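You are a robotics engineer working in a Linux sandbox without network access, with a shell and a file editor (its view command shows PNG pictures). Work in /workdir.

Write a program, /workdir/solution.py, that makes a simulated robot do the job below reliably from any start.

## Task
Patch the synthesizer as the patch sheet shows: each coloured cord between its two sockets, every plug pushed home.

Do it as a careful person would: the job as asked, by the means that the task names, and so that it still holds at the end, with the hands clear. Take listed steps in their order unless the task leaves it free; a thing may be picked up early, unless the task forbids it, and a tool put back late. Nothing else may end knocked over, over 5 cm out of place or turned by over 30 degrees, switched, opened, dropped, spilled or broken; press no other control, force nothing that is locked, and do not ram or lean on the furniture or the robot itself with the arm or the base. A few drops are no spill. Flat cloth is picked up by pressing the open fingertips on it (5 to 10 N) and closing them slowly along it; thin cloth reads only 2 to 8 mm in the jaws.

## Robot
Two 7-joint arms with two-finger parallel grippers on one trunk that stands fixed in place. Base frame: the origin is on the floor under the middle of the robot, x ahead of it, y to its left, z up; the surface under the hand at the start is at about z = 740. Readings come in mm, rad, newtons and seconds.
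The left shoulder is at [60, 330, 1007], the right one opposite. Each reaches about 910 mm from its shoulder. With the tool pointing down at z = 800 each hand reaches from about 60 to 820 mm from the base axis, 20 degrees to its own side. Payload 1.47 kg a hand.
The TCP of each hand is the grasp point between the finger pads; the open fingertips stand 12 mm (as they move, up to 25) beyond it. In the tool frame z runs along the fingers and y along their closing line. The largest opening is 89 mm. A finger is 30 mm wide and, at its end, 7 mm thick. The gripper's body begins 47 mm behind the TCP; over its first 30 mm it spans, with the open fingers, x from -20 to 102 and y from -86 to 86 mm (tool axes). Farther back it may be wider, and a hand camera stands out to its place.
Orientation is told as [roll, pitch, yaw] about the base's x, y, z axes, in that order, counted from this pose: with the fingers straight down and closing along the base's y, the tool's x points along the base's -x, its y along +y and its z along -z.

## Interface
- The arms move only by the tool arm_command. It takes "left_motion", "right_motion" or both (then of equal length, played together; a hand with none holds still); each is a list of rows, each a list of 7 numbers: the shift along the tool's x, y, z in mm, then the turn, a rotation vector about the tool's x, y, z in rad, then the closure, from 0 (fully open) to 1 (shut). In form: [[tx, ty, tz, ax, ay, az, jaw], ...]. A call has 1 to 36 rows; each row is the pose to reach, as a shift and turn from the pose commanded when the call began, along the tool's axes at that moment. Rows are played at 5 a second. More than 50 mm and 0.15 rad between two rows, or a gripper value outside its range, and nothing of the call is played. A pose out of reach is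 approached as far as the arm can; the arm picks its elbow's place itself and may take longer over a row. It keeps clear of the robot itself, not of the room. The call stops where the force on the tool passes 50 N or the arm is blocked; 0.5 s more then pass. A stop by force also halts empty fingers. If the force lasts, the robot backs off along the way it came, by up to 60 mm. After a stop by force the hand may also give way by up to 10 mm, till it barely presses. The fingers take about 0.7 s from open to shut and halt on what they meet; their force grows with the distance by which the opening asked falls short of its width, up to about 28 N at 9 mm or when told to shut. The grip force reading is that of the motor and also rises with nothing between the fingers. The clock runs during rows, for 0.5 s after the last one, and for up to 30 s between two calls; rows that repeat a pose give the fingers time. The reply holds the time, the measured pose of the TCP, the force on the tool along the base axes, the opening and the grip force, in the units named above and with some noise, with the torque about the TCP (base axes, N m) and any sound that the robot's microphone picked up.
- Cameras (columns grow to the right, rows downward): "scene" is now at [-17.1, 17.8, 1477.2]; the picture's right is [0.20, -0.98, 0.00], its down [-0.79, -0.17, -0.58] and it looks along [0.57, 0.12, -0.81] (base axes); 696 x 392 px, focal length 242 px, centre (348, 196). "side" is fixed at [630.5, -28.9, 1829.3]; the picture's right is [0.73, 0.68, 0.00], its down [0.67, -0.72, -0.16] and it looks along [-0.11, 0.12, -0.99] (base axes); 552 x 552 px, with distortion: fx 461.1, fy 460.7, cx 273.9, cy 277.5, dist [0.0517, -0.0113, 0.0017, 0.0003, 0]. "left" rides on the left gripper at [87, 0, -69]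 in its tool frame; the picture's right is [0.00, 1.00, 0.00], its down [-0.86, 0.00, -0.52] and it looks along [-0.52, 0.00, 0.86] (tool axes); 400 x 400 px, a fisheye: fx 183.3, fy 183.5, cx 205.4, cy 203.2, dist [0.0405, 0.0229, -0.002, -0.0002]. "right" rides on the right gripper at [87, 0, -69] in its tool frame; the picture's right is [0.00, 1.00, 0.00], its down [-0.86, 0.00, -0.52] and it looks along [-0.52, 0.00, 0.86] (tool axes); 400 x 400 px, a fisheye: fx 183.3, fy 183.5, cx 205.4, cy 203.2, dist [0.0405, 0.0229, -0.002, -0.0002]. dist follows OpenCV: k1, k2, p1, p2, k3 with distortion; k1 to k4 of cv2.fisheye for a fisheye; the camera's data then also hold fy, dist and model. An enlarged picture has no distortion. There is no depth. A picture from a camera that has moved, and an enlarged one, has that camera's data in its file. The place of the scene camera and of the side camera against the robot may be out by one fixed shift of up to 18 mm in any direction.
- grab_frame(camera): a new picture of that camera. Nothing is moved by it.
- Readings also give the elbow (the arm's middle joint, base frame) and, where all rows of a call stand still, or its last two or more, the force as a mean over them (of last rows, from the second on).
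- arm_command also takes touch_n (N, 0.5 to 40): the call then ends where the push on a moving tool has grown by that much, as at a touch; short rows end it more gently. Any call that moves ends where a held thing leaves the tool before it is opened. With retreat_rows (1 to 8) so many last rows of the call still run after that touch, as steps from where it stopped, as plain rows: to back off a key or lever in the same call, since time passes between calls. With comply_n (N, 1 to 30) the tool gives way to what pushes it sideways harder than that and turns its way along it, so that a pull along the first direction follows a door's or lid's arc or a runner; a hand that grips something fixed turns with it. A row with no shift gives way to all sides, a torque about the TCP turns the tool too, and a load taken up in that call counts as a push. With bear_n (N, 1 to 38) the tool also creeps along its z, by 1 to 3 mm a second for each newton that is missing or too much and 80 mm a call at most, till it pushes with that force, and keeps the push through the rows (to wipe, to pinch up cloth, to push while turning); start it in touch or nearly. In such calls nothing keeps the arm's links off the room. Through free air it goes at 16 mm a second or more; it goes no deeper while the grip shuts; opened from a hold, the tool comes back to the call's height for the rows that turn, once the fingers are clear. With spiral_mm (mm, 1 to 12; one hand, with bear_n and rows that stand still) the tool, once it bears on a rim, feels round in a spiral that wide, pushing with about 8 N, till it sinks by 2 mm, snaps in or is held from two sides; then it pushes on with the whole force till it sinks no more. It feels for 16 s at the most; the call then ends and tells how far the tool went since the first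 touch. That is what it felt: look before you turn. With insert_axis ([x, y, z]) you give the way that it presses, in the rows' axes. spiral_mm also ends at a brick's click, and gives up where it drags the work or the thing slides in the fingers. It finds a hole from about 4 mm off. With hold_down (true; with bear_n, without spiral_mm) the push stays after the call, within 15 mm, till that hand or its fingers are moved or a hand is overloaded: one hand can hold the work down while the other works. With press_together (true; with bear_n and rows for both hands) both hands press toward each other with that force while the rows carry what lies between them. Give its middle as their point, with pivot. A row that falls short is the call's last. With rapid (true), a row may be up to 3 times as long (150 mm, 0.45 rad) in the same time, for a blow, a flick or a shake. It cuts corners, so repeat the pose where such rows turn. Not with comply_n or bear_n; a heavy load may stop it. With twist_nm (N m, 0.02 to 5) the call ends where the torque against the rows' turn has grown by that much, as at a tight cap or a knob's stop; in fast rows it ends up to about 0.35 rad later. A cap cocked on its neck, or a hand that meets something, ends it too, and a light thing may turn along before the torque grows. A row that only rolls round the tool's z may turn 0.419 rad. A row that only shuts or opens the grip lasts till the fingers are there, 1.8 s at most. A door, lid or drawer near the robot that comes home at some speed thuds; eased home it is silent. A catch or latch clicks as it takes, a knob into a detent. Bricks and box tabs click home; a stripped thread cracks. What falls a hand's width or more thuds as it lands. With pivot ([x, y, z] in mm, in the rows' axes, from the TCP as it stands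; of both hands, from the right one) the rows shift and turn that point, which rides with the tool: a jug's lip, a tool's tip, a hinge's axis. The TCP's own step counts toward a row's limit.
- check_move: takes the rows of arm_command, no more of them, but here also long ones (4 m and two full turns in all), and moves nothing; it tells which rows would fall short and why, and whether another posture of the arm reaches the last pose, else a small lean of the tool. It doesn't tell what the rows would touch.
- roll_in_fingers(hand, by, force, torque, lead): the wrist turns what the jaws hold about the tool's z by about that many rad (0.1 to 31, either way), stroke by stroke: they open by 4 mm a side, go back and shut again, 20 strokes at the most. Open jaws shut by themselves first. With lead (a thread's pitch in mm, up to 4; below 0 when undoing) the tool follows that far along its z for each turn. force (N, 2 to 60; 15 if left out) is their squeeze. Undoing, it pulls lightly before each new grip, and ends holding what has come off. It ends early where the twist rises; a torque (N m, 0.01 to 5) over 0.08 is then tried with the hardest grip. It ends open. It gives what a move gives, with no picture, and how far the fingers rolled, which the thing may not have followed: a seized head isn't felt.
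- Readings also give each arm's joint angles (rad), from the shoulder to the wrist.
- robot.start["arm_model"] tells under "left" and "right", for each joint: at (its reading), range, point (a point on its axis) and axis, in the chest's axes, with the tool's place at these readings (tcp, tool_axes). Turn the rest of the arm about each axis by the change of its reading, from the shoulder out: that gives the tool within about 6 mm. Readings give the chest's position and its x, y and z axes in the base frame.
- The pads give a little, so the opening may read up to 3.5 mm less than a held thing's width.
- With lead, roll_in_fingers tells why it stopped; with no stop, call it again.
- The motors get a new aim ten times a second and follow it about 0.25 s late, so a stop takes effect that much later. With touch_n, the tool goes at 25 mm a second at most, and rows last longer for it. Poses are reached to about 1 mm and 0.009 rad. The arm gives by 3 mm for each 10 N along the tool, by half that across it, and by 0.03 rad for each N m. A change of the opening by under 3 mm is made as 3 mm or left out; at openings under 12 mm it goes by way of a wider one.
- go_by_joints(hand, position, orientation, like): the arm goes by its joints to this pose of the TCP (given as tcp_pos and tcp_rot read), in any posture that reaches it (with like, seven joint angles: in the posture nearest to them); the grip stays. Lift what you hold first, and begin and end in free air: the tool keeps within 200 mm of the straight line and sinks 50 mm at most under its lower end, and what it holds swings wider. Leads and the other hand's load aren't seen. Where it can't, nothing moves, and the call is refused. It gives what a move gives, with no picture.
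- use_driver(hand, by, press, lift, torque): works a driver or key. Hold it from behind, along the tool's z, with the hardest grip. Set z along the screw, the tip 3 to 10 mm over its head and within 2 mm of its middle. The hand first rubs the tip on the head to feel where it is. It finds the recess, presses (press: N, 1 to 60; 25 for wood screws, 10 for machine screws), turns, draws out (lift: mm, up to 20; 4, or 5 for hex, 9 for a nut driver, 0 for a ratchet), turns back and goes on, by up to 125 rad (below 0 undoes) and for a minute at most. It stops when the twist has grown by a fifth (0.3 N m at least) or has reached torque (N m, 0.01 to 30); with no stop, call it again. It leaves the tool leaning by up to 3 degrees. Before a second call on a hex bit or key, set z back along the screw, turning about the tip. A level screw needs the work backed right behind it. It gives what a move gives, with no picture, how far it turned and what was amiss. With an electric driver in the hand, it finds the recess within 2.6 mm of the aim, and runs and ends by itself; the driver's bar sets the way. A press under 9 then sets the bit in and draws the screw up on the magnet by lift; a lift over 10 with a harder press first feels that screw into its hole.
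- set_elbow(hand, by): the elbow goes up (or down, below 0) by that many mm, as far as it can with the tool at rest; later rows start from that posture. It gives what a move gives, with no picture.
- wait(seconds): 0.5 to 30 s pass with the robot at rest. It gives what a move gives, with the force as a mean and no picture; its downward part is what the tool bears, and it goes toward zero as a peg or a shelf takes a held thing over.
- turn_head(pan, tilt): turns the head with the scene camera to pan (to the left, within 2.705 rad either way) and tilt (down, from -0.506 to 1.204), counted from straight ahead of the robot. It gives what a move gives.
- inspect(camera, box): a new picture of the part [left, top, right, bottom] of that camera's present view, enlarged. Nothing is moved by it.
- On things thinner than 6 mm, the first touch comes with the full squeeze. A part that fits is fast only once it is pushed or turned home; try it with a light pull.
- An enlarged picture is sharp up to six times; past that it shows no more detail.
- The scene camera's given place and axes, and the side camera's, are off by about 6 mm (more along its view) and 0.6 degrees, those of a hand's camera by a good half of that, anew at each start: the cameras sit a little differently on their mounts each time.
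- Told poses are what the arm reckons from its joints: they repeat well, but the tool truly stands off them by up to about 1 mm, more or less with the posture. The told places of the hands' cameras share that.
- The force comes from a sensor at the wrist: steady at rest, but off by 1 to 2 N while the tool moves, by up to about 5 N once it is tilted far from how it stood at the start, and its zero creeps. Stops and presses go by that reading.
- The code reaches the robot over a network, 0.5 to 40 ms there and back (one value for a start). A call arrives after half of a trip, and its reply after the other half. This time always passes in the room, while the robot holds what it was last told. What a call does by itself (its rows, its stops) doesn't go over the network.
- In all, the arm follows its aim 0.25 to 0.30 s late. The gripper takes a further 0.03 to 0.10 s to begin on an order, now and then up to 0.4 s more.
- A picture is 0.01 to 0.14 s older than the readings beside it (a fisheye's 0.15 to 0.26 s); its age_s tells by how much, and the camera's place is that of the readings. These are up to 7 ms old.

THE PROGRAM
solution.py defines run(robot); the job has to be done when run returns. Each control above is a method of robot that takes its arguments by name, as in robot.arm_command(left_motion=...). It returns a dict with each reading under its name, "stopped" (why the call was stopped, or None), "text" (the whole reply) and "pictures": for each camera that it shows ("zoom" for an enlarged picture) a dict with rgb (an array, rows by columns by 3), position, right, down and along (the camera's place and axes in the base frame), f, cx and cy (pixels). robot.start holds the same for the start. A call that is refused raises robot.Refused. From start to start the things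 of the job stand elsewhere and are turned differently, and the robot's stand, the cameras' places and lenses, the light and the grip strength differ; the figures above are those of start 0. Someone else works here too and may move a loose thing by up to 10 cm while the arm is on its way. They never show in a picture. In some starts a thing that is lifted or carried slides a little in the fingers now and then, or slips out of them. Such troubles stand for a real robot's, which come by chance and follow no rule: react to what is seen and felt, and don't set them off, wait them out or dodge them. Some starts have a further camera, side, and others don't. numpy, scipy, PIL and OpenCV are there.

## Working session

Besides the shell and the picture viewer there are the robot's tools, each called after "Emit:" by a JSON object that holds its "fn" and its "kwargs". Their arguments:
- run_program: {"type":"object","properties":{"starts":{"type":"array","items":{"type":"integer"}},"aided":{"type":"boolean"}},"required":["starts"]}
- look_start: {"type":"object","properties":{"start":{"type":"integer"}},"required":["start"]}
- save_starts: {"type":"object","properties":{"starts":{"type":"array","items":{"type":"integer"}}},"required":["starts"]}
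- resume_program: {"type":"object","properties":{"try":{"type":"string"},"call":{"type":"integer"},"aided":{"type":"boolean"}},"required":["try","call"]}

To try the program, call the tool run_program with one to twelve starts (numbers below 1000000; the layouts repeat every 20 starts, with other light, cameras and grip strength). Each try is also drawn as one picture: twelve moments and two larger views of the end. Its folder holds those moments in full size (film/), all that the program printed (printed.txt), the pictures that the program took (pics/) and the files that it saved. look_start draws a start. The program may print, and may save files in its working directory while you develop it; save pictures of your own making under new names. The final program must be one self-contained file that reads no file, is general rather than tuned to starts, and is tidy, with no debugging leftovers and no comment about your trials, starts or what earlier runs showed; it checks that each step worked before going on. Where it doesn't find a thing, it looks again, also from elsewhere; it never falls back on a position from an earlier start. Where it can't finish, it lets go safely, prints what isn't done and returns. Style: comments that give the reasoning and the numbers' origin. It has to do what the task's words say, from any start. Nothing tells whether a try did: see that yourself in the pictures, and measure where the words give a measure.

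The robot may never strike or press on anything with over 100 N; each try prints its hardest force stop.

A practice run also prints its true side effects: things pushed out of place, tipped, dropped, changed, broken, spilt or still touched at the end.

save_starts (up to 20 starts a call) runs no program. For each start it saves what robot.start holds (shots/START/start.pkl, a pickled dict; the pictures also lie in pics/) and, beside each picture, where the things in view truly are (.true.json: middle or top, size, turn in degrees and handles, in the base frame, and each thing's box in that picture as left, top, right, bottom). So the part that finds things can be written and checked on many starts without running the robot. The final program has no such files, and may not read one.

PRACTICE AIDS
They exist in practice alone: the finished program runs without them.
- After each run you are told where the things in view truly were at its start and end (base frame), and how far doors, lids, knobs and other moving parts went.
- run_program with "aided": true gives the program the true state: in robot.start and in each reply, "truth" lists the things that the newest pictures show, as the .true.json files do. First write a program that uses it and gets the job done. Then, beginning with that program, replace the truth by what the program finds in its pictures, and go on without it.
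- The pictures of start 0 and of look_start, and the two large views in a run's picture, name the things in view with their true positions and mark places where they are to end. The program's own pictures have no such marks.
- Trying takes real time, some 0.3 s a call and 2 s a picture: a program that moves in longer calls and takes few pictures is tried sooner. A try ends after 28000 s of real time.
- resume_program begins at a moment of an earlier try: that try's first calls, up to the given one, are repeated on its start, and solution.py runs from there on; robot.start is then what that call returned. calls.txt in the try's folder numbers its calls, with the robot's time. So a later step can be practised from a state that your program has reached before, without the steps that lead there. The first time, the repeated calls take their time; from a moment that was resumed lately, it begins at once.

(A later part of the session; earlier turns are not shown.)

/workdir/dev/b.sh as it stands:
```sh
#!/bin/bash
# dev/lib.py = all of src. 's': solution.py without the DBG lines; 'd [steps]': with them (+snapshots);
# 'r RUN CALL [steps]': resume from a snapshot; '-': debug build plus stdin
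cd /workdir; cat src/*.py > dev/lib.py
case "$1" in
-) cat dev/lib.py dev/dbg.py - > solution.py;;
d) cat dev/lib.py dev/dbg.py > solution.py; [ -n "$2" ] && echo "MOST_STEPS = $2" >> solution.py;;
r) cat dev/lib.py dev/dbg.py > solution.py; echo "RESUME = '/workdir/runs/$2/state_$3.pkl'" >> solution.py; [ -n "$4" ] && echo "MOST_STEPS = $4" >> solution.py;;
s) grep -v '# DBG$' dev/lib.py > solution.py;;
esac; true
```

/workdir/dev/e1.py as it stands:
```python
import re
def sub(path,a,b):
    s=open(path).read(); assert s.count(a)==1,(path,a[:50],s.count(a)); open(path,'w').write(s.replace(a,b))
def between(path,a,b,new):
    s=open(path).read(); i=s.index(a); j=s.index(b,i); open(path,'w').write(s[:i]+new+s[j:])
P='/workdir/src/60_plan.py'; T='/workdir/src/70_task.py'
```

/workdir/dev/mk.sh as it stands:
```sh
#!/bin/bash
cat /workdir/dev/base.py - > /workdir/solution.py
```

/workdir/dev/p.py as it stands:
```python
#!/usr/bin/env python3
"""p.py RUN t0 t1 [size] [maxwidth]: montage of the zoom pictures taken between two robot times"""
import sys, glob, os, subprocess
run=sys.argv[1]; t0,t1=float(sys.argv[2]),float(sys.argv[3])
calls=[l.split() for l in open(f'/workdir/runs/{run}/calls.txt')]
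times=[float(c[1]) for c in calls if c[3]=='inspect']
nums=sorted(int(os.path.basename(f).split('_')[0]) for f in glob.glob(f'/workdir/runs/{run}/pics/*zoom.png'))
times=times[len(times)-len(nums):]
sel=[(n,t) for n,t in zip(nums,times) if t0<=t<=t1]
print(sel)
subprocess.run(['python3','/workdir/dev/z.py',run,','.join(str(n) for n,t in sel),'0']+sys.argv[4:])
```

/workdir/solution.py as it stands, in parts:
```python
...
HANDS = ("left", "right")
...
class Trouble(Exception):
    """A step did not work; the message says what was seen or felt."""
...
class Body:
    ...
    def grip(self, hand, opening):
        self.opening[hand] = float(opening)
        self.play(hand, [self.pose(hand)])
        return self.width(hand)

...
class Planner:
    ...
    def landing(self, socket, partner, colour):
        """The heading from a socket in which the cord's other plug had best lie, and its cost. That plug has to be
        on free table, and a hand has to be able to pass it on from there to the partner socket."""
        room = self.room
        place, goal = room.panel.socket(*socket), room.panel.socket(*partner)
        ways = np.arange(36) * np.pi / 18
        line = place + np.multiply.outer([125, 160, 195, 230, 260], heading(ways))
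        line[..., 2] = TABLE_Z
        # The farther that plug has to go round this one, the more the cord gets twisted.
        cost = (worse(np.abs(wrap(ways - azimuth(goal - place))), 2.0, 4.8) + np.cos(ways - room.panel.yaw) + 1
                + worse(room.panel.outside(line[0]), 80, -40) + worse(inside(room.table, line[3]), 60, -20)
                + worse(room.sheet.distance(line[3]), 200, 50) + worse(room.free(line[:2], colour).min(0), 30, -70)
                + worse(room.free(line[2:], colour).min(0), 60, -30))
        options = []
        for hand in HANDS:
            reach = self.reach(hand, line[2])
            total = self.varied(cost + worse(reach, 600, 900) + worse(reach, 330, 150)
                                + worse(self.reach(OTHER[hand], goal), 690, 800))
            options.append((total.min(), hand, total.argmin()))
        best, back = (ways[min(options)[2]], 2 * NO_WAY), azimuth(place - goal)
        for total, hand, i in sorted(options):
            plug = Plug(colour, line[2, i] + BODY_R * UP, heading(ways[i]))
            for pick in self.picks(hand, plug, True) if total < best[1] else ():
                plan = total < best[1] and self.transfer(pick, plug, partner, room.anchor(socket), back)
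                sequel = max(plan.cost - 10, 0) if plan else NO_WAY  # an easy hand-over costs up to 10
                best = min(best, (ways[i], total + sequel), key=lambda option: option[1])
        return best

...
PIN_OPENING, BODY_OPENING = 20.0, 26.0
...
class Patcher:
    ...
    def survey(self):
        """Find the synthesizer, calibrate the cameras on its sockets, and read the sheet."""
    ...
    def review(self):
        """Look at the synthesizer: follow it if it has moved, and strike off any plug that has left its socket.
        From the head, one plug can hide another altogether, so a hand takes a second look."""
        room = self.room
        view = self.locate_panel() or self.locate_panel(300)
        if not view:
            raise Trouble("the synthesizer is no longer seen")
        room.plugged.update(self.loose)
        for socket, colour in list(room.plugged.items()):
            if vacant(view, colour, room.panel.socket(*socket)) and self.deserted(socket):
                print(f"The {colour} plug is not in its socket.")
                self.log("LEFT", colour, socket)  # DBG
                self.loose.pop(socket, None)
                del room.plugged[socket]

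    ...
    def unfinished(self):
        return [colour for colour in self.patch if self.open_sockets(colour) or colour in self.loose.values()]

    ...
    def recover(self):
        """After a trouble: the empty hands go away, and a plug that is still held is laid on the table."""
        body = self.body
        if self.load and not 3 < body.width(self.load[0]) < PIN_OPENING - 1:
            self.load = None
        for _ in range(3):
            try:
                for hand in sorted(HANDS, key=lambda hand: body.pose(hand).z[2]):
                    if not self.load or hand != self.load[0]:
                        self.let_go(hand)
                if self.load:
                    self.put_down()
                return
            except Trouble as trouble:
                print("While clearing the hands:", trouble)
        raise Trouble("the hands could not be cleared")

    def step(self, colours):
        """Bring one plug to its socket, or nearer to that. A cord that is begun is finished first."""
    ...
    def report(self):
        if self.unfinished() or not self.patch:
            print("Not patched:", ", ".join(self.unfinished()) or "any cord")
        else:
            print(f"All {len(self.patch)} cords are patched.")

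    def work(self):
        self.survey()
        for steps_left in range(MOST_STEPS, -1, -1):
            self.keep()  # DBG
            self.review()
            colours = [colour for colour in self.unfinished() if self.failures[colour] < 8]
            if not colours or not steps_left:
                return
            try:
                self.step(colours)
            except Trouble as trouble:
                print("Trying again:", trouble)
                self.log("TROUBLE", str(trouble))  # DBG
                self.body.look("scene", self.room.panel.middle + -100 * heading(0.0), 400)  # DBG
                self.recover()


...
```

```bash
cd /workdir; cat src/40_sheet.py; cat runs/0[34]*/printed.txt | sed 's/\(white\|red\|orange\|yellow\|green\|blue\|purple\)/C/g; s/[0-9.]\+/N/g' | cut -c1-110 | sort | uniq -c | sort -rn | head -50; grep -h deserted runs/04[13]*/log.txt runs/033*/log.txt | awk '{print $NF}' | sort | uniq -c
```

```text
# ---------------------------------------------------------------------------------------------------- sheet and table

# The sheet, measured in the head camera's pictures: 420 x 300 mm, leaning back, with the sockets drawn as a lattice.
SHEET_HALF, SHEET_HEIGHT, SHEET_LEAN = 210.0, 300.0, 0.54
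MARKS = np.array([((2.5 - col) * 65.0, 219.0 - 48.0 * row) for row, col in SOCKETS])


class Sheet:
    """Where the patch sheet stands: the middle of its lower edge, and the heading that it leans to."""

    def __init__(self, foot, yaw):
        self.foot, self.yaw, self.left = np.array(foot, float), yaw, heading(yaw + np.pi / 2)
        self.up = np.cos(SHEET_LEAN) * UP + np.sin(SHEET_LEAN) * heading(yaw)

    def marks(self):
        return self.foot + MARKS[:, :1] * self.left + MARKS[:, 1:] * self.up

    def distance(self, points):
        offset = points - self.foot
        nearest = (np.clip(offset @ self.left, -SHEET_HALF, SHEET_HALF)[..., None] * self.left
                   + np.clip(offset @ self.up, 0, SHEET_HEIGHT)[..., None] * self.up)
        return np.linalg.norm(offset - nearest, axis=-1)

    def hides(self, view, points, margin):
        return self.distance(view.on_plane(view.project(points), self.foot, np.cross(self.left, self.up))) < margin


def disc(radius):
    n = max(1, int(round(radius)))
    return cv2.getStructuringElement(cv2.MORPH_ELLIPSE, (2 * n + 1, 2 * n + 1))


def read_sheet(view, near):
    """The sheet's place and the two sockets of each colour, or None unless every cord has just two.
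    A socket is drawn as a disc of 10 mm radius in its cord's colour, or as a grey dot of 4.5 mm if it stays empty."""
    mm = 1 / view.pixel_size(near + 150 * UP)
    discs = {c: cv2.erode(colour_map(view, c), disc(4.5 * mm)) for c in HUES}  # the drawn cords are thinner than this
    light = np.log(view.grey() + 8)
    around = cv2.erode(light, (annulus(7 * mm, 8.5 * mm) > 1e-3).astype(np.uint8))
    dots = cv2.dilate(np.clip((around - blur(light, 1.5 * mm)) / 0.3, 0, 1), disc(3 * mm))
    marked = blur(cv2.dilate(np.max([dots, *discs.values()], 0), disc(2 * mm)), 3 * mm)
    feet = level_grid(near, 220, 330, 5.0).reshape(-1, 1, 3)
    best = (0, None)
    for yaw in np.arange(-0.8, 0.8, 0.04):
        total = view.sample(marked, feet + Sheet(np.zeros(3), yaw).marks()).sum(1)
        if total.max() > best[0]:
            best = (total.max(), Sheet(feet[total.argmax(), 0], yaw))
    if best[0] < 8:
        return None
    sheet = best[1]
    patch = {colour: [] for colour in COLOURS}
    for socket, mark in zip(SOCKETS, sheet.marks()):
        shares = {name: view.sample(cv2.dilate(share, disc(6 * mm)), mark[None, None])[0, 0]
                  for name, share in (*discs.items(), (None, dots))}
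        name = max(shares, key=shares.get)
        if shares[name] < 0.5:
            patch["white"].append(socket)
        elif name:
            patch[name].append(socket)
    patch = {colour: sockets for colour, sockets in patch.items() if sockets}
    return (sheet, patch) if patch and all(len(sockets) == 2 for sockets in patch.values()) else None


def find_table(view, panel):
    """The table top's outline: the rectangle around the even grey that surrounds the synthesizer."""
    grid = level_grid(np.array([panel.middle[0], panel.middle[1], TABLE_Z]), 600, 1000, 4.0)
    rgb = view.sample(balanced(view), grid)
    value = rgb.max(2)
    level = np.median(value[np.abs(panel.outside(grid) - 80) < 50])
    grey = (value > 0.55 * level) & (value < 1.6 * level) & (rgb.min(2) > 0.82 * value)
    labels = cv2.connectedComponents(cv2.morphologyEx(grey.astype(np.uint8), cv2.MORPH_OPEN, disc(4)))[1]
    top = np.isin(labels, np.setdiff1d(labels[panel.outside(grid) < 60], [0]))
    return cv2.boxPoints(cv2.minAreaRect(grid[top][:, :2].astype(np.float32)))


def inside(outline, points):
    """How far the points lie inside a rectangle given by its corners."""
    middle = outline.mean(0)
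    sides = np.array([outline[1] - outline[0], outline[2] - outline[1]])
    return (np.linalg.norm(sides, axis=1) / 2 - np.abs((np.asarray(points)[..., :2] - middle) @ unit(sides).T)).min(-1)


     41 All N cords are patchedN
     23 Trying again: the fingers met something beside the C plug
     12 Trying again: the C plug could not be carried off
     10 Trying again: the C plug is held back by a cord
      8 t: N
      8 left_tcp_rot: [-N, N, -N]
      8 left_moment: [-N, -N, -N]
      8 left_gripper_width: N
      8 left_finger_force: N
      7 Not patched: C
      6 left_tcp_pos: [N, -N, N]
      5 Trying again: test: left half in
      4 left_mean force: [-N, N, N]
      4 left_mean force: [-N, N, -N]
      4 left_contact_force: [-N, N, N]
      4 left_contact_force: [-N, N, -N]
      4 Trying again: the C plug did not go home
      3 left_joint angles: [N, N, -N, N, N, 
      3 Trying again: the left hand holds N mm, not the C plug's N
      3 Not patched: C, C, C, C, C, C, C
      2 left_tcp_pos: [N, N, N]
      2 left_joint angles: [N, N, -N, N, N, N
      2 left_joint angles: [N, N, -N, N, N,
      2 Trying again: the right hand holds N mm, not the C plug's N
      2 Trying again: the C plug does not sit straight in the jaws
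      2 Trying again: the C plug does not come out
      2 Trying again: no plug was seen within reach
      2 Not patched: C, C, C, C, C
      2 (N, -N, N, N) [ N -N  N] [-N -N  N] [N, -N, N] N stopped in row N (right hand): the force on the tool changed 
      1 left_joint angles: [N, N, -N, N, N
      1 Trying again: the right hand did not get where it was sent (it fell short)
      1 Trying again: the left arm found no way (it found no way there; nothing moved)
      1 Trying again: the C plug lies where no hand can take it
      1 Trying again: the C plug is not seen clearly
      1 Trying again: the C plug is no longer where it lay
      1 Not patched: C, C, C, C, C, C
      1 (N, -N, N, N) [N N N] [-N -N  N] [N, -N, -N] N stopped in row N (right hand): the force on the tool changed by
      1 (N, -N, N, N) [N N N ] [-N  N   N] [N, -N, N] N stopped in row N (right hand): the force on the tool changed b
      1 (N, -N, N, N) [-N -N  N] [-N -N  N] [N, -N, N] N stopped in row N (right hand): the force on the tool changed 
      1 (N, -N, N, N) [-N -N  N] [-N -N  N] [-N, -N, N] N stopped in row N (right hand): the force on the tool changed
      1 (N, -N, N, N) [-N -N  N] [-N  N  N] [-N, -N, N] N stopped in row N (right hand): the force on the tool changed
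      1 (N, -N, N, N) [-N  N  N] [-N -N  N] [N, -N, N] N stopped in row N (right hand): the force on the tool changed 
      1 (N, -N, N, N) [ N -N  N] [-N  N   N] [-N, -N, N] N stopped in row N (right hand): the force on the tool change
      1 (N, -N, N, N) [ N  -N  N] [-N -N  N] [N, -N, N] N stopped in row N (right hand): the force on the tool changed
      1   push [ N -N  N] [-N -N  N] [N, N, N]
      1   push [ N -N  N] [-N -N  N] [-N, N, N]
      1   push [ N -N  N] [-N  -N N] [-N, N, N]
      2 False
```

```bash
cd /workdir; python3 - <<'E'
exec(open('/workdir/dev/e1.py').read())
sub(T,'''        raise Trouble("the hands could not be cleared")
''','''        for hand in HANDS:
            body.grip(hand, BODY_OPENING)
        raise Trouble("the hands could not be cleared, and have opened where they are")
''')
sub(T,'''            self.review()
            colours = [colour for colour in self.unfinished() if self.failures[colour] < 8]
            if not colours or not steps_left:
                return
            try:
                self.step(colours)
''','''            try:
                self.review()
                colours = [colour for colour in self.unfinished() if self.failures[colour] < 8]
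                if not colours or not steps_left:
                    return
                self.step(colours)
''')
sub(T,'''    def work(self):
        self.survey()
''','''    def work(self):
        """Each step begins with a look at what has been done, and so does the end. A cord is given up after eight
        failed steps, which is time enough to take it out again and lay it elsewhere twice."""
        self.survey()
''')
sub(T,'''        raise Trouble("the synthesizer is no longer seen")
''' if False else '''        if self.unfinished() or not self.patch:
''','''        if self.unfinished() or not self.patch:
''')
E
dev/b.sh s; python3 -m py_compile solution.py; awk 'length>120{print FILENAME": "FNR}' solution.py; grep -n "DBG\|truth\|self.log\|\blog(" solution.py; wc -l solution.py; python3 - <<'E'
import ast,re,builtins
s=open('/workdir/solution.py').read(); t=ast.parse(s)
names=[n.name for n in ast.walk(t) if isinstance(n,(ast.FunctionDef,ast.ClassDef))]+[x.id for n in t.body if isinstance(n,ast.Assign) for tt in n.targets for x in ast.walk(tt) if isinstance(x,ast.Name)]
print('unused',[n for n in names if len(re.findall(r'\b'+n+r'\b',s))<2 and not n.startswith('__')])
# unused locals
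for f in ast.walk(t):
    if isinstance(f,ast.FunctionDef):
        st={x.id for x in ast.walk(f) if isinstance(x,ast.Name) and isinstance(x.ctx,ast.Store)}|{a.arg for a in f.args.args}
        ld={x.id for x in ast.walk(f) if isinstance(x,ast.Name) and isinstance(x.ctx,ast.Load)}
        u=st-ld-{'_','self'}
        if u: print(f.name,u)
L=s.split('\n')
for i,l in enumerate(L):
    if re.match(r'(def|class|@|# ---)',l) and not L[i-1].startswith('@'):
        k=0
        while L[i-1-k]=='': k+=1
        if k!=2 and not (k==1 and L[i-2].startswith('# ---')): print('blank',i+1,k,l[:40])
    if re.match(r'    def ',l) and (L[i-1]!='' or L[i-2]==''): print('method blank',i+1,l)
print(repr(s[-30:]))
E
python3 -m pyflakes solution.py 2>/dev/null; grep -n -i "start\b\|trial\|earlier\| run \|tried\|practice" solution.py | grep '#\|"""' | head -20
```

```text
243:    light = np.log(view.sample(view.grey(), grid) + 8)
325:    light = np.log(view.sample(blur(view.grey(), 0.4 * step / view.pixel_size(grid.mean((0, 1))) + 0.3), grid) + 20)
527:    light = np.log(view.grey() + 8)
1687:            # A tip that stops short of 12 mm may in truth stand on the panel, the plug having slid in the jaws.
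1884 solution.py
unused []
'trouble)\n    patcher.report()\n'
183:    """Points of a level patch; its rows run along the heading yaw and its columns to the left of that."""
877:NO_WAY = 40.0    # a cost from which on a move is not tried
1147:        """The best way from the pose start to lay a held plug down, as poses, and its cost. A cord that is fast in
```

```bash
cd /workdir; rm -rf dev/src_045; cp -r src dev/src_045; cp solution.py dev/final_045.py; md5sum solution.py
```

```text
94c294ec07fe06d3bd8bc2d224b9e891  solution.py
```

Emit:
{"fn": "run_program", "kwargs": {"starts": [80,81,82,83,84,85,86,87,88,89,90,91]}}

```text
start 80: the program ran to its end; ended at 1450 s after 721 calls; force stops 0; side effects: none; picture: runs/045_start80/film.png
truly, at the start (base frame, mm): white patch cord middle [671.0, -214.0, 743.0]; white patch plug middle [569.0, -189.0, 747.0], turned -93.0 degrees; white patch plug middle [567.0, -229.0, 747.0], turned -93.0 degrees; red patch cord middle [502.0, 272.0, 743.0]; red patch plug middle [398.0, 284.0, 747.0], turned -85.0 degrees; red patch plug middle [402.0, 245.0, 747.0], turned -86.0 degrees; yellow patch cord middle [500.0, -306.0, 743.0]; yellow patch plug middle [407.0, -260.0, 747.0], turned -105.0 degrees; yellow patch plug middle [396.0, -298.0, 747.0], turned -105.0 degrees; blue patch cord middle [511.0, 201.0, 743.0]; blue patch plug middle [407.0, 195.0, 747.0], turned -76.0 degrees; blue patch plug middle [416.0, 157.0, 747.0], turned -76.0 degrees; green patch cord middle [484.0, 529.0, 743.0]; green patch plug middle [391.0, 482.0, 747.0], turned -52.0 degrees; green patch plug middle [416.0, 451.0, 747.0], turned -52.0 degrees; orange patch cord middle [729.0, -279.0, 743.0]
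truly, at the end (base frame, mm): white patch cord middle [609.0, 118.0, 827.0]; white patch plug middle [584.0, 62.0, 795.0], turned -39.0 degrees; white patch plug middle [583.0, 108.0, 795.0], turned 63.0 degrees; red patch cord middle [542.0, 8.0, 834.0]; red patch plug middle [585.0, 16.0, 795.0], turned -155.0 degrees; red patch plug middle [547.0, 61.0, 795.0], turned 86.0 degrees; yellow patch cord middle [560.0, -1.0, 874.0]; yellow patch plug middle [510.0, 60.0, 795.0], turned 134.0 degrees; yellow patch plug middle [587.0, -76.0, 795.0], turned -174.0 degrees; blue patch cord middle [520.0, 7.0, 854.0]; blue patch plug middle [511.0, 14.0, 795.0], turned 132.0 degrees; blue patch plug middle [586.0, -30.0, 795.0], turned -161.0 degrees; green patch cord middle [523.0, -100.0, 861.0]; green patch plug middle [512.0, -32.0, 795.0], turned 88.0 degrees; green patch plug middle [588.0, -122.0, 795.0], turned 48.0 degrees; orange patch cord middle [558.0, -105.0, 864.0]
All 7 cords are patched.

start 81: the program ran to its end; ended at 1532 s after 778 calls; force stops 0; side effects: none; picture: runs/045_start81/film.png
truly, at the start (base frame, mm): white patch cord middle [508.0, -161.0, 743.0]; white patch plug middle [424.0, -96.0, 747.0], turned -101.0 degrees; white patch plug middle [417.0, -135.0, 747.0], turned -101.0 degrees; red patch cord middle [533.0, 328.0, 743.0]; red patch plug middle [433.0, 301.0, 747.0], turned -63.0 degrees; red patch plug middle [451.0, 265.0, 747.0], turned -63.0 degrees; yellow patch cord middle [684.0, -439.0, 743.0]; yellow patch plug middle [580.0, -424.0, 747.0], turned -87.0 degrees; yellow patch plug middle [582.0, -464.0, 747.0], turned -88.0 degrees; blue patch cord middle [512.0, 139.0, 743.0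]; blue patch plug middle [409.0, 159.0, 747.0], turned -90.0 degrees; blue patch plug middle [409.0, 119.0, 747.0], turned -90.0 degrees; green patch cord middle [697.0, 505.0, 743.0]; green patch plug middle [598.0, 470.0, 747.0], turned -59.0 degrees; green patch plug middle [619.0, 435.0, 747.0], turned -59.0 degrees; orange patch cord middle [530.0, -365.0, 743.0]
truly, at the end (base frame, mm): white patch cord middle [554.0, 69.0, 827.0]; white patch plug middle [594.0, 80.0, 795.0], turned 99.0 degrees; white patch plug middle [602.0, 34.0, 795.0], turned -82.0 degrees; red patch cord middle [553.0, -15.0, 821.0]; red patch plug middle [565.0, 28.0, 795.0], turned 89.0 degrees; red patch plug middle [609.0, -11.0, 795.0], turned -146.0 degrees; yellow patch cord middle [548.0, -59.0, 863.0]; yellow patch plug middle [529.0, 22.0, 795.0], turned 153.0 degrees; yellow patch plug middle [624.0, -102.0, 795.0], turned -172.0 degrees; blue patch cord middle [575.0, -39.0, 834.0]; blue patch plug middle [536.0, -23.0, 795.0], turned 112.0 degrees; blue patch plug middle [617.0, -57.0, 795.0], turned 141.0 degrees; green patch cord middle [569.0, -133.0, 864.0]; green patch plug middle [632.0, -147.0, 795.0], turned -158.0 degrees; green patch plug middle [544.0, -69.0, 795.0], turned 106.0 degrees; orange patch cord middle [542.0, -134.0, 849.0]
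Trying again: the fingers met something beside the white plug
Trying again: the fingers met something beside the white plug
All 7 cords are patched.

start 82: the program ran to its end; ended at 1515 s after 756 calls; force stops 0; side effects: none; picture: runs/045_start82/film.png
truly, at the start (base frame, mm): white patch cord middle [661.0, -129.0, 743.0]; white patch plug middle [557.0, -138.0, 747.0], turned -74.0 degrees; white patch plug middle [568.0, -176.0, 747.0], turned -74.0 degrees; red patch cord middle [568.0, 324.0, 743.0]; red patch plug middle [464.0, 312.0, 747.0], turned -72.0 degrees; red patch plug middle [476.0, 274.0, 747.0], turned -72.0 degrees; yellow patch cord middle [633.0, -399.0, 743.0]; yellow patch plug middle [561.0, -324.0, 747.0], turned -125.0 degrees; yellow patch plug middle [538.0, -356.0, 747.0], turned -125.0 degrees; blue patch cord middle [793.0, 263.0, 743.0]; blue patch plug middle [703.0, 274.0, 747.0], turned -89.0 degrees; blue patch plug middle [704.0, 234.0, 747.0], turned -89.0 degrees; green patch cord middle [734.0, 516.0, 743.0]; green patch plug middle [633.0, 543.0, 747.0], turned -94.0 degrees; green patch plug middle [630.0, 504.0, 747.0], turned -94.0 degrees; orange patch cord middle [682.0, -257.0, 743.0]
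truly, at the end (base frame, mm): white patch cord middle [564.0, 127.0, 821.0]; white patch plug middle [600.0, 164.0, 795.0], turned 95.0 degrees; white patch plug middle [602.0, 118.0, 795.0], turned 161.0 degrees; red patch cord middle [543.0, 90.0, 825.0]; red patch plug middle [604.0, 72.0, 795.0], turned 32.0 degrees; red patch plug middle [565.0, 117.0, 795.0], turned 46.0 degrees; yellow patch cord middle [530.0, 33.0, 860.0]; yellow patch plug middle [608.0, -20.0, 795.0], turned 31.0 degrees; yellow patch plug middle [528.0, 115.0, 795.0], turned 132.0 degrees; blue patch cord middle [539.0, 37.0, 863.0]; blue patch plug middle [530.0, 69.0, 795.0], turned 55.0 degrees; blue patch plug middle [606.0, 26.0, 795.0], turned 65.0 degrees; green patch cord middle [591.0, 8.0, 841.0]; green patch plug middle [610.0, -65.0, 795.0], turned -55.0 degrees; green patch plug middle [532.0, 23.0, 795.0], turned 47.0 degrees; orange patch cord middle [529.0, -58.0, 835.0]
All 7 cords are patched.

start 83: the program ran to its end; ended at 1406 s after 711 calls; force stops 0; side effects: none; picture: runs/045_start83/film.png
truly, at the start (base frame, mm): white patch cord middle [671.0, -218.0, 743.0]; white patch plug middle [572.0, -184.0, 747.0], turned -98.0 degrees; white patch plug middle [566.0, -224.0, 747.0], turned -98.0 degrees; red patch cord middle [820.0, 281.0, 743.0]; red patch plug middle [723.0, 321.0, 747.0], turned -101.0 degrees; red patch plug middle [715.0, 282.0, 747.0], turned -101.0 degrees; yellow patch cord middle [647.0, -320.0, 743.0]; yellow patch plug middle [542.0, -328.0, 747.0], turned -60.0 degrees; yellow patch plug middle [562.0, -362.0, 747.0], turned -60.0 degrees; blue patch cord middle [677.0, 246.0, 743.0]; blue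 patch plug middle [576.0, 274.0, 747.0], turned -94.0 degrees; blue patch plug middle [573.0, 234.0, 747.0], turned -94.0 degrees; green patch cord middle [607.0, 413.0, 743.0]; green patch plug middle [503.0, 421.0, 747.0], turned -83.0 degrees; green patch plug middle [508.0, 381.0, 747.0], turned -83.0 degrees; orange patch cord middle [775.0, -292.0, 743.0]
truly, at the end (base frame, mm): white patch cord middle [655.0, 136.0, 820.0]; white patch plug middle [672.0, 71.0, 795.0], turned 17.0 degrees; white patch plug middle [679.0, 116.0, 795.0], turned 90.0 degrees; red patch cord middle [615.0, 38.0, 826.0]; red patch plug middle [636.0, 76.0, 795.0], turned 68.0 degrees; red patch plug middle [665.0, 25.0, 795.0], turned 86.0 degrees; yellow patch cord middle [635.0, 24.0, 853.0]; yellow patch plug middle [599.0, 81.0, 795.0], turned 27.0 degrees; yellow patch plug middle [652.0, -66.0, 795.0], turned 78.0 degrees; blue patch cord middle [636.0, 50.0, 833.0]; blue patch plug middle [592.0, 36.0, 795.0], turned 6.0 degrees; blue patch plug middle [659.0, -20.0, 795.0], turned 66.0 degrees; green patch cord middle [572.0, -76.0, 852.0]; green patch plug middle [646.0, -112.0, 795.0], turned 71.0 degrees; green patch plug middle [586.0, -10.0, 795.0], turned 48.0 degrees; orange patch cord middle [576.0, -66.0, 852.0]
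All 7 cords are patched.

start 84: the program ran to its end; ended at 1454 s after 706 calls; force stops 0; side effects: none; picture: runs/045_start84/film.png
truly, at the start (base frame, mm): white patch cord middle [636.0, -229.0, 743.0]; white patch plug middle [539.0, -190.0, 747.0], turned -100.0 degrees; white patch plug middle [531.0, -230.0, 747.0], turned -101.0 degrees; red patch cord middle [610.0, 316.0, 743.0]; red patch plug middle [506.0, 325.0, 747.0], turned -84.0 degrees; red patch plug middle [511.0, 284.0, 747.0], turned -83.0 degrees; yellow patch cord middle [637.0, -467.0, 743.0]; yellow patch plug middle [563.0, -394.0, 747.0], turned -124.0 degrees; yellow patch plug middle [541.0, -427.0, 747.0], turned -124.0 degrees; blue patch cord middle [487.0, 123.0, 743.0]; blue patch plug middle [402.0, 125.0, 747.0], turned -106.0 degrees; blue patch plug middle [391.0, 87.0, 747.0], turned -106.0 degrees; green patch cord middle [502.0, 393.0, 743.0]; green patch plug middle [399.0, 412.0, 747.0], turned -89.0 degrees; green patch plug middle [400.0, 372.0, 747.0], turned -89.0 degrees; orange patch cord middle [711.0, -338.0, 743.0]
truly, at the end (base frame, mm): white patch cord middle [605.0, 101.0, 860.0]; white patch plug middle [570.0, 119.0, 795.0], turned -115.0 degrees; white patch plug middle [578.0, 73.0, 795.0], turned 175.0 degrees; red patch cord middle [534.0, 33.0, 826.0]; red patch plug middle [542.0, 67.0, 795.0], turned 89.0 degrees; red patch plug middle [587.0, 28.0, 795.0], turned 164.0 degrees; yellow patch cord middle [536.0, -20.0, 869.0]; yellow patch plug middle [506.0, 60.0, 795.0], turned 173.0 degrees; yellow patch plug middle [603.0, -62.0, 795.0], turned 34.0 degrees; blue patch cord middle [554.0, 8.0,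 819.0]; blue patch plug middle [514.0, 15.0, 795.0], turned 168.0 degrees; blue patch plug middle [595.0, -17.0, 795.0], turned 154.0 degrees; green patch cord middle [549.0, -102.0, 852.0]; green patch plug middle [522.0, -30.0, 795.0], turned -164.0 degrees; green patch plug middle [612.0, -108.0, 795.0], turned 31.0 degrees; orange patch cord middle [576.0, -68.0, 844.0]
All 7 cords are patched.

start 85: the program ran to its end; ended at 1958 s after 1063 calls; force stops 0; side effects: none; picture: runs/045_start85/film.png
truly, at the start (base frame, mm): white patch cord middle [607.0, -214.0, 743.0]; white patch plug middle [523.0, -152.0, 747.0], turned -115.0 degrees; white patch plug middle [506.0, -189.0, 747.0], turned -115.0 degrees; red patch cord middle [649.0, 378.0, 744.0]; red patch plug middle [549.0, 342.0, 747.0], turned -60.0 degrees; red patch plug middle [573.0, 308.0, 747.0], turned -61.0 degrees; yellow patch cord middle [620.0, -329.0, 743.0]; yellow patch plug middle [520.0, -299.0, 747.0], turned -96.0 degrees; yellow patch plug middle [516.0, -338.0, 747.0], turned -96.0 degrees; blue patch cord middle [632.0, 212.0, 743.0]; blue patch plug middle [527.0, 215.0, 747.0], turned -80.0 degrees; blue patch plug middle [534.0, 175.0, 747.0], turned -80.0 degrees; green patch cord middle [654.0, 414.0, 744.0]; green patch plug middle [554.0, 442.0, 747.0], turned -93.0 degrees; green patch plug middle [550.0, 406.0, 747.0], turned -96.0 degrees; orange patch cord middle [779.0, -281.0, 743.0]
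truly, at the end (base frame, mm): white patch cord middle [663.0, 132.0, 819.0]; white patch plug middle [686.0, 134.0, 795.0], turned 134.0 degrees; white patch plug middle [687.0, 88.0, 795.0], turned 61.0 degrees; red patch cord middle [640.0, 56.0, 823.0]; red patch plug middle [650.0, 87.0, 795.0], turned 38.0 degrees; red patch plug middle [688.0, 42.0, 795.0], turned 78.0 degrees; yellow patch cord middle [653.0, 18.0, 885.0]; yellow patch plug middle [613.0, 87.0, 799.0], turned 137.0 degrees; yellow patch plug middle [690.0, -50.0, 795.0], turned -118.0 degrees; blue patch cord middle [625.0, 14.0, 868.0]; blue patch plug middle [614.0, 40.0, 795.0], turned 65.0 degrees; blue patch plug middle [689.0, -4.0, 795.0], turned 62.0 degrees; green patch cord middle [675.0, -36.0, 872.0]; green patch plug middle [691.0, -96.0, 795.0], turned 160.0 degrees; green patch plug middle [615.0, -6.0, 795.0], turned -66.0 degrees; orange patch cord middle [648.0, -43.0, 877.0]
Trying again: the right hand did not get where it was sent (it fell short)
Trying again: the right hand holds 10.8 mm, not the purple plug's 6.4
Trying again: the fingers met something beside the purple plug
All 7 cords are patched.

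start 86: the program ran to its end; ended at 1481 s after 727 calls; force stops 0; side effects: none; picture: runs/045_start86/film.png
truly, at the start (base frame, mm): white patch cord middle [662.0, -374.0, 743.0]; white patch plug middle [565.0, -336.0, 747.0], turned -100.0 degrees; white patch plug middle [558.0, -375.0, 747.0], turned -100.0 degrees; red patch cord middle [554.0, 204.0, 744.0]; red patch plug middle [458.0, 157.0, 747.0], turned -56.0 degrees; red patch plug middle [484.0, 130.0, 747.0], turned -55.0 degrees; yellow patch cord middle [636.0, -615.0, 743.0]; yellow patch plug middle [561.0, -542.0, 747.0], turned -124.0 degrees; yellow patch plug middle [539.0, -575.0, 747.0], turned -124.0 degrees; blue patch cord middle [675.0, 43.0, 743.0]; blue patch plug middle [586.0, 97.0, 747.0], turned -110.0 degrees; blue patch plug middle [572.0, 60.0, 747.0], turned -110.0 degrees; green patch cord middle [546.0, 242.0, 745.0]; green patch plug middle [479.0, 320.0, 747.0], turned -124.0 degrees; green patch plug middle [438.0, 268.0, 747.0], turned -112.0 degrees; orange patch cord middle [734.0, -393.0, 745.0]
truly, at the end (base frame, mm): white patch cord middle [587.0, -37.0, 820.0]; white patch plug middle [633.0, -64.0, 795.0], turned 40.0 degrees; white patch plug middle [629.0, -18.0, 795.0], turned -170.0 degrees; red patch cord middle [597.0, -51.0, 828.0]; red patch plug middle [637.0, -109.0, 795.0], turned -46.0 degrees; red patch plug middle [596.0, -67.0, 795.0], turned 8.0 degrees; yellow patch cord middle [571.0, -144.0, 856.0]; yellow patch plug middle [559.0, -70.0, 795.0], turned 112.0 degrees; yellow patch plug middle [646.0, -201.0, 795.0], turned 109.0 degrees; blue patch cord middle [590.0, -99.0, 837.0]; blue patch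 plug middle [564.0, -116.0, 795.0], turned -8.0 degrees; blue patch plug middle [642.0, -155.0, 795.0], turned 132.0 degrees; green patch cord middle [626.0, -191.0, 839.0]; green patch plug middle [568.0, -162.0, 795.0], turned -58.0 degrees; green patch plug middle [650.0, -247.0, 795.0], turned 115.0 degrees; orange patch cord middle [603.0, -207.0, 855.0]
All 7 cords are patched.

start 87: the program ran to its end; ended at 1754 s after 947 calls; force stops 0; side effects: none; picture: runs/045_start87/film.png
truly, at the start (base frame, mm): white patch cord middle [631.0, -187.0, 743.0]; white patch plug middle [542.0, -132.0, 747.0], turned -111.0 degrees; white patch plug middle [528.0, -169.0, 747.0], turned -111.0 degrees; red patch cord middle [603.0, 356.0, 743.0]; red patch plug middle [502.0, 383.0, 747.0], turned -93.0 degrees; red patch plug middle [500.0, 343.0, 747.0], turned -93.0 degrees; yellow patch cord middle [676.0, -340.0, 743.0]; yellow patch plug middle [576.0, -312.0, 747.0], turned -95.0 degrees; yellow patch plug middle [572.0, -352.0, 747.0], turned -95.0 degrees; blue patch cord middle [765.0, 272.0, 743.0]; blue patch plug middle [663.0, 293.0, 747.0], turned -91.0 degrees; blue patch plug middle [662.0, 253.0, 747.0], turned -91.0 degrees; green patch cord middle [806.0, 493.0, 743.0]; green patch plug middle [703.0, 512.0, 747.0], turned -89.0 degrees; green patch plug middle [704.0, 472.0, 747.0], turned -89.0 degrees; orange patch cord middle [727.0, -258.0, 743.0]
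truly, at the end (base frame, mm): white patch cord middle [550.0, 192.0, 826.0]; white patch plug middle [579.0, 137.0, 795.0], turned -69.0 degrees; white patch plug middle [570.0, 182.0, 795.0], turned 105.0 degrees; red patch cord middle [533.0, 116.0, 831.0]; red patch plug middle [587.0, 92.0, 795.0], turned 81.0 degrees; red patch plug middle [542.0, 130.0, 795.0], turned 62.0 degrees; yellow patch cord middle [526.0, 41.0, 836.0]; yellow patch plug middle [603.0, 1.0, 795.0], turned 90.0 degrees; yellow patch plug middle [506.0, 124.0, 795.0], turned 155.0 degrees; blue patch cord middle [531.0, 53.0, 884.0]; blue patch plug middle [514.0, 78.0, 795.0], turned 34.0 degrees; blue patch plug middle [595.0, 46.0, 795.0], turned 85.0 degrees; green patch cord middle [557.0, -31.0, 855.0]; green patch plug middle [612.0, -44.0, 795.0], turned -138.0 degrees; green patch plug middle [522.0, 33.0, 795.0], turned 109.0 degrees; orange patch cord middle [528.0, -39.0, 827.0]
All 7 cords are patched.

start 88: the program ran to its end; ended at 1481 s after 732 calls; force stops 0; side effects: none; picture: runs/045_start88/film.png
truly, at the start (base frame, mm): white patch cord middle [617.0, -249.0, 743.0]; white patch plug middle [523.0, -293.0, 747.0], turned -53.0 degrees; white patch plug middle [546.0, -325.0, 747.0], turned -54.0 degrees; red patch cord middle [804.0, 197.0, 743.0]; red patch plug middle [703.0, 224.0, 747.0], turned -93.0 degrees; red patch plug middle [701.0, 184.0, 747.0], turned -94.0 degrees; yellow patch cord middle [810.0, -484.0, 743.0]; yellow patch plug middle [716.0, -438.0, 747.0], turned -105.0 degrees; yellow patch plug middle [706.0, -476.0, 747.0], turned -105.0 degrees; blue patch cord middle [681.0, 92.0, 743.0]; blue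 patch plug middle [602.0, 161.0, 747.0], turned -120.0 degrees; blue patch plug middle [582.0, 127.0, 747.0], turned -120.0 degrees; green patch cord middle [616.0, 400.0, 743.0]; green patch plug middle [512.0, 411.0, 747.0], turned -84.0 degrees; green patch plug middle [516.0, 371.0, 747.0], turned -84.0 degrees; orange patch cord middle [692.0, -417.0, 743.0]
truly, at the end (base frame, mm): white patch cord middle [642.0, -14.0, 816.0]; white patch plug middle [634.0, 34.0, 795.0], turned 135.0 degrees; white patch plug middle [632.0, -12.0, 795.0], turned 36.0 degrees; red patch cord middle [567.0, -39.0, 825.0]; red patch plug middle [630.0, -58.0, 799.0], turned 34.0 degrees; red patch plug middle [595.0, -11.0, 795.0], turned 64.0 degrees; yellow patch cord middle [561.0, -91.0, 863.0]; yellow patch plug middle [558.0, -9.0, 795.0], turned 114.0 degrees; yellow patch plug middle [625.0, -150.0, 795.0], turned 131.0 degrees; blue patch cord middle [572.0, -118.0, 835.0]; blue patch plug middle [556.0, -55.0, 795.0], turned 136.0 degrees; blue patch plug middle [628.0, -104.0, 795.0], turned -108.0 degrees; green patch cord middle [561.0, -165.0, 874.0]; green patch plug middle [554.0, -101.0, 795.0], turned 88.0 degrees; green patch plug middle [623.0, -196.0, 795.0], turned 18.0 degrees; orange patch cord middle [541.0, -169.0, 852.0]
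All 7 cords are patched.

start 89: the program ran to its end; ended at 1625 s after 834 calls; force stops 1, the hardest at 50 N; side effects: none; picture: runs/045_start89/film.png
truly, at the start (base frame, mm): white patch cord middle [751.0, -315.0, 743.0]; white patch plug middle [656.0, -271.0, 747.0], turned -104.0 degrees; white patch plug middle [647.0, -310.0, 747.0], turned -104.0 degrees; red patch cord middle [662.0, 195.0, 743.0]; red patch plug middle [562.0, 227.0, 747.0], turned -96.0 degrees; red patch plug middle [557.0, 187.0, 747.0], turned -96.0 degrees; yellow patch cord middle [809.0, -527.0, 743.0]; yellow patch plug middle [710.0, -493.0, 747.0], turned -99.0 degrees; yellow patch plug middle [704.0, -532.0, 747.0], turned -99.0 degrees; blue patch cord middle [798.0, 130.0, 743.0]; blue patch plug middle [695.0, 148.0, 747.0], turned -89.0 degrees; blue patch plug middle [695.0, 108.0, 747.0], turned -89.0 degrees; green patch cord middle [689.0, 350.0, 743.0]; green patch plug middle [612.0, 420.0, 747.0], turned -121.0 degrees; green patch plug middle [591.0, 385.0, 747.0], turned -121.0 degrees; orange patch cord middle [642.0, -349.0, 743.0]
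truly, at the end (base frame, mm): white patch cord middle [655.0, 34.0, 827.0]; white patch plug middle [694.0, -13.0, 795.0], turned 52.0 degrees; white patch plug middle [700.0, 33.0, 795.0], turned 44.0 degrees; red patch cord middle [637.0, -30.0, 856.0]; red patch plug middle [658.0, -8.0, 795.0], turned 69.0 degrees; red patch plug middle [688.0, -59.0, 795.0], turned 3.0 degrees; yellow patch cord middle [618.0, -82.0, 872.0]; yellow patch plug middle [621.0, -3.0, 795.0], turned 98.0 degrees; yellow patch plug middle [676.0, -150.0, 795.0], turned -89.0 degrees; blue patch cord middle [630.0, -49.0, 861.0]; blue patch plug middle [615.0, -49.0, 795.0], turned 50.0 degrees; blue patch plug middle [682.0, -104.0, 795.0], turned 93.0 degrees; green patch cord middle [668.0, -120.0, 840.0]; green patch plug middle [609.0, -94.0, 795.0], turned 6.0 degrees; green patch plug middle [670.0, -195.0, 795.0], turned 71.0 degrees; orange patch cord middle [592.0, -171.0, 842.0]
All 7 cords are patched.

start 90: the program ran to its end; ended at 1578 s after 800 calls; force stops 0; side effects: none; picture: runs/045_start90/film.png
truly, at the start (base frame, mm): white patch cord middle [655.0, -267.0, 743.0]; white patch plug middle [554.0, -242.0, 747.0], turned -93.0 degrees; white patch plug middle [552.0, -281.0, 747.0], turned -93.0 degrees; red patch cord middle [533.0, 203.0, 743.0]; red patch plug middle [429.0, 189.0, 747.0], turned -71.0 degrees; red patch plug middle [442.0, 151.0, 747.0], turned -71.0 degrees; yellow patch cord middle [687.0, -369.0, 743.0]; yellow patch plug middle [588.0, -402.0, 747.0], turned -61.0 degrees; yellow patch plug middle [607.0, -436.0, 747.0], turned -61.0 degrees; blue patch cord middle [731.0, 171.0, 743.0];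 blue patch plug middle [628.0, 192.0, 747.0], turned -90.0 degrees; blue patch plug middle [628.0, 152.0, 747.0], turned -91.0 degrees; green patch cord middle [758.0, 476.0, 743.0]; green patch plug middle [658.0, 445.0, 747.0], turned -61.0 degrees; green patch plug middle [677.0, 410.0, 747.0], turned -61.0 degrees; orange patch cord middle [538.0, -377.0, 743.0]
truly, at the end (base frame, mm): white patch cord middle [582.0, 47.0, 822.0]; white patch plug middle [584.0, 58.0, 795.0], turned 113.0 degrees; white patch plug middle [580.0, 12.0, 795.0], turned 110.0 degrees; red patch cord middle [522.0, -30.0, 823.0]; red patch plug middle [543.0, 16.0, 795.0], turned 88.0 degrees; red patch plug middle [576.0, -34.0, 795.0], turned 177.0 degrees; yellow patch cord middle [506.0, -54.0, 864.0]; yellow patch plug middle [506.0, 19.0, 795.0], turned 147.0 degrees; yellow patch plug middle [568.0, -125.0, 795.0], turned 143.0 degrees; blue patch cord middle [512.0, -84.0, 844.0]; blue patch plug middle [502.0, -27.0, 795.0], turned 109.0 degrees; blue patch plug middle [572.0, -79.0, 795.0], turned 30.0 degrees; green patch cord middle [548.0, -95.0, 830.0]; green patch plug middle [564.0, -171.0, 795.0], turned -48.0 degrees; green patch plug middle [498.0, -73.0, 795.0], turned 7.0 degrees; orange patch cord middle [493.0, -131.0, 831.0]
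All 7 cords are patched.

start 91: the program ran to its end; ended at 1633 s after 836 calls; force stops 0; side effects: none; picture: runs/045_start91/film.png
truly, at the start (base frame, mm): white patch cord middle [739.0, -193.0, 743.0]; white patch plug middle [635.0, -191.0, 747.0], turned -80.0 degrees; white patch plug middle [641.0, -230.0, 747.0], turned -80.0 degrees; red patch cord middle [852.0, 341.0, 743.0]; red patch plug middle [748.0, 332.0, 747.0], turned -73.0 degrees; red patch plug middle [759.0, 294.0, 747.0], turned -73.0 degrees; yellow patch cord middle [606.0, -407.0, 743.0]; yellow patch plug middle [517.0, -352.0, 747.0], turned -111.0 degrees; yellow patch plug middle [503.0, -390.0, 747.0], turned -111.0 degrees; blue patch cord middle [690.0, 244.0, 743.0]; blue patch plug middle [594.0, 286.0, 747.0], turned -103.0 degrees; blue patch plug middle [585.0, 247.0, 747.0], turned -103.0 degrees; green patch cord middle [599.0, 416.0, 743.0]; green patch plug middle [503.0, 375.0, 747.0], turned -56.0 degrees; green patch plug middle [525.0, 343.0, 747.0], turned -56.0 degrees; orange patch cord middle [712.0, -328.0, 743.0]
truly, at the end (base frame, mm): white patch cord middle [669.0, 119.0, 816.0]; white patch plug middle [699.0, 72.0, 795.0], turned -12.0 degrees; white patch plug middle [712.0, 116.0, 795.0], turned 109.0 degrees; red patch cord middle [633.0, 72.0, 816.0]; red patch plug middle [686.0, 28.0, 795.0], turned 89.0 degrees; red patch plug middle [663.0, 82.0, 795.0], turned 25.0 degrees; yellow patch cord middle [612.0, 4.0, 844.0]; yellow patch plug middle [628.0, 93.0, 795.0], turned 175.0 degrees; yellow patch plug middle [659.0, -61.0, 795.0], turned 128.0 degrees; blue patch cord middle [612.0, -9.0, 830.0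]; blue patch plug middle [615.0, 49.0, 795.0], turned 91.0 degrees; blue patch plug middle [673.0, -17.0, 795.0], turned 132.0 degrees; green patch cord middle [589.0, -66.0, 854.0]; green patch plug middle [602.0, 4.0, 795.0], turned 89.0 degrees; green patch plug middle [646.0, -105.0, 795.0], turned 31.0 degrees; orange patch cord middle [662.0, -53.0, 842.0]
All 7 cords are patched.
```

```bash
cd /workdir; ls runs/045_start88 runs/045_start88/film; ls runs/045_start88/pics | wc -l; ls runs/045_start88/pics | head -20; head -30 runs/045_start88/calls.txt; cat dev/pp.py
```

```text
runs/045_start88:
calls.txt
film
film.png
pics
printed.txt
solution.py

runs/045_start88/film:
00_0s.png
01_31s.png
02_100s.png
03_148s.png
04_213s.png
05_333s.png
06_462s.png
07_735s.png
08_861s.png
09_1015s.png
10_1272s.png
11_1481s.png
314
000_left.json
000_left.png
000_right.json
000_right.png
000_scene.json
000_scene.png
000_side.json
000_side.png
005_scene.json
005_scene.png
006_zoom.json
006_zoom.png
007_zoom.json
007_zoom.png
010_zoom.json
010_zoom.png
014_zoom.json
014_zoom.png
019_zoom.json
019_zoom.png
1 3.4 s go_by_joints
2 6.5 s go_by_joints
3 7.6 s turn_head
4 7.6 s grab_frame
5 7.7 s inspect
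6 7.9 s inspect
7 10.5 s go_by_joints
8 11.7 s arm_command
9 11.7 s inspect
10 13.8 s arm_command
11 15.4 s arm_command
12 15.5 s inspect
13 17.6 s go_by_joints
14 20.0 s go_by_joints
15 22.0 s arm_command
16 22.0 s inspect
17 24.0 s arm_command
18 25.6 s arm_command
19 25.6 s inspect
20 28.5 s go_by_joints
21 28.7 s inspect
22 28.8 s inspect
23 29.6 s inspect
24 30.4 s inspect
25 30.8 s inspect
26 31.3 s inspect
27 31.7 s inspect
28 32.5 s inspect
29 36.8 s go_by_joints
30 38.5 s arm_command
#!/usr/bin/env python3
"""pp.py size maxwidth RUN:t0:t1 ...: stacked montages"""
import sys, subprocess, cv2, numpy as np
ims=[]
for a in sys.argv[3:]:
    r,t0,t1=a.split(':'); subprocess.run(['python3','/workdir/dev/p.py',r,t0,t1,sys.argv[1],sys.argv[2]]); ims.append(cv2.imread('/workdir/dev/a.png'))
w=max(i.shape[1] for i in ims)
cv2.imwrite('/workdir/dev/a.png',np.vstack([np.pad(i,((0,0),(0,w-i.shape[1]),(0,0))) for i in ims]))
```

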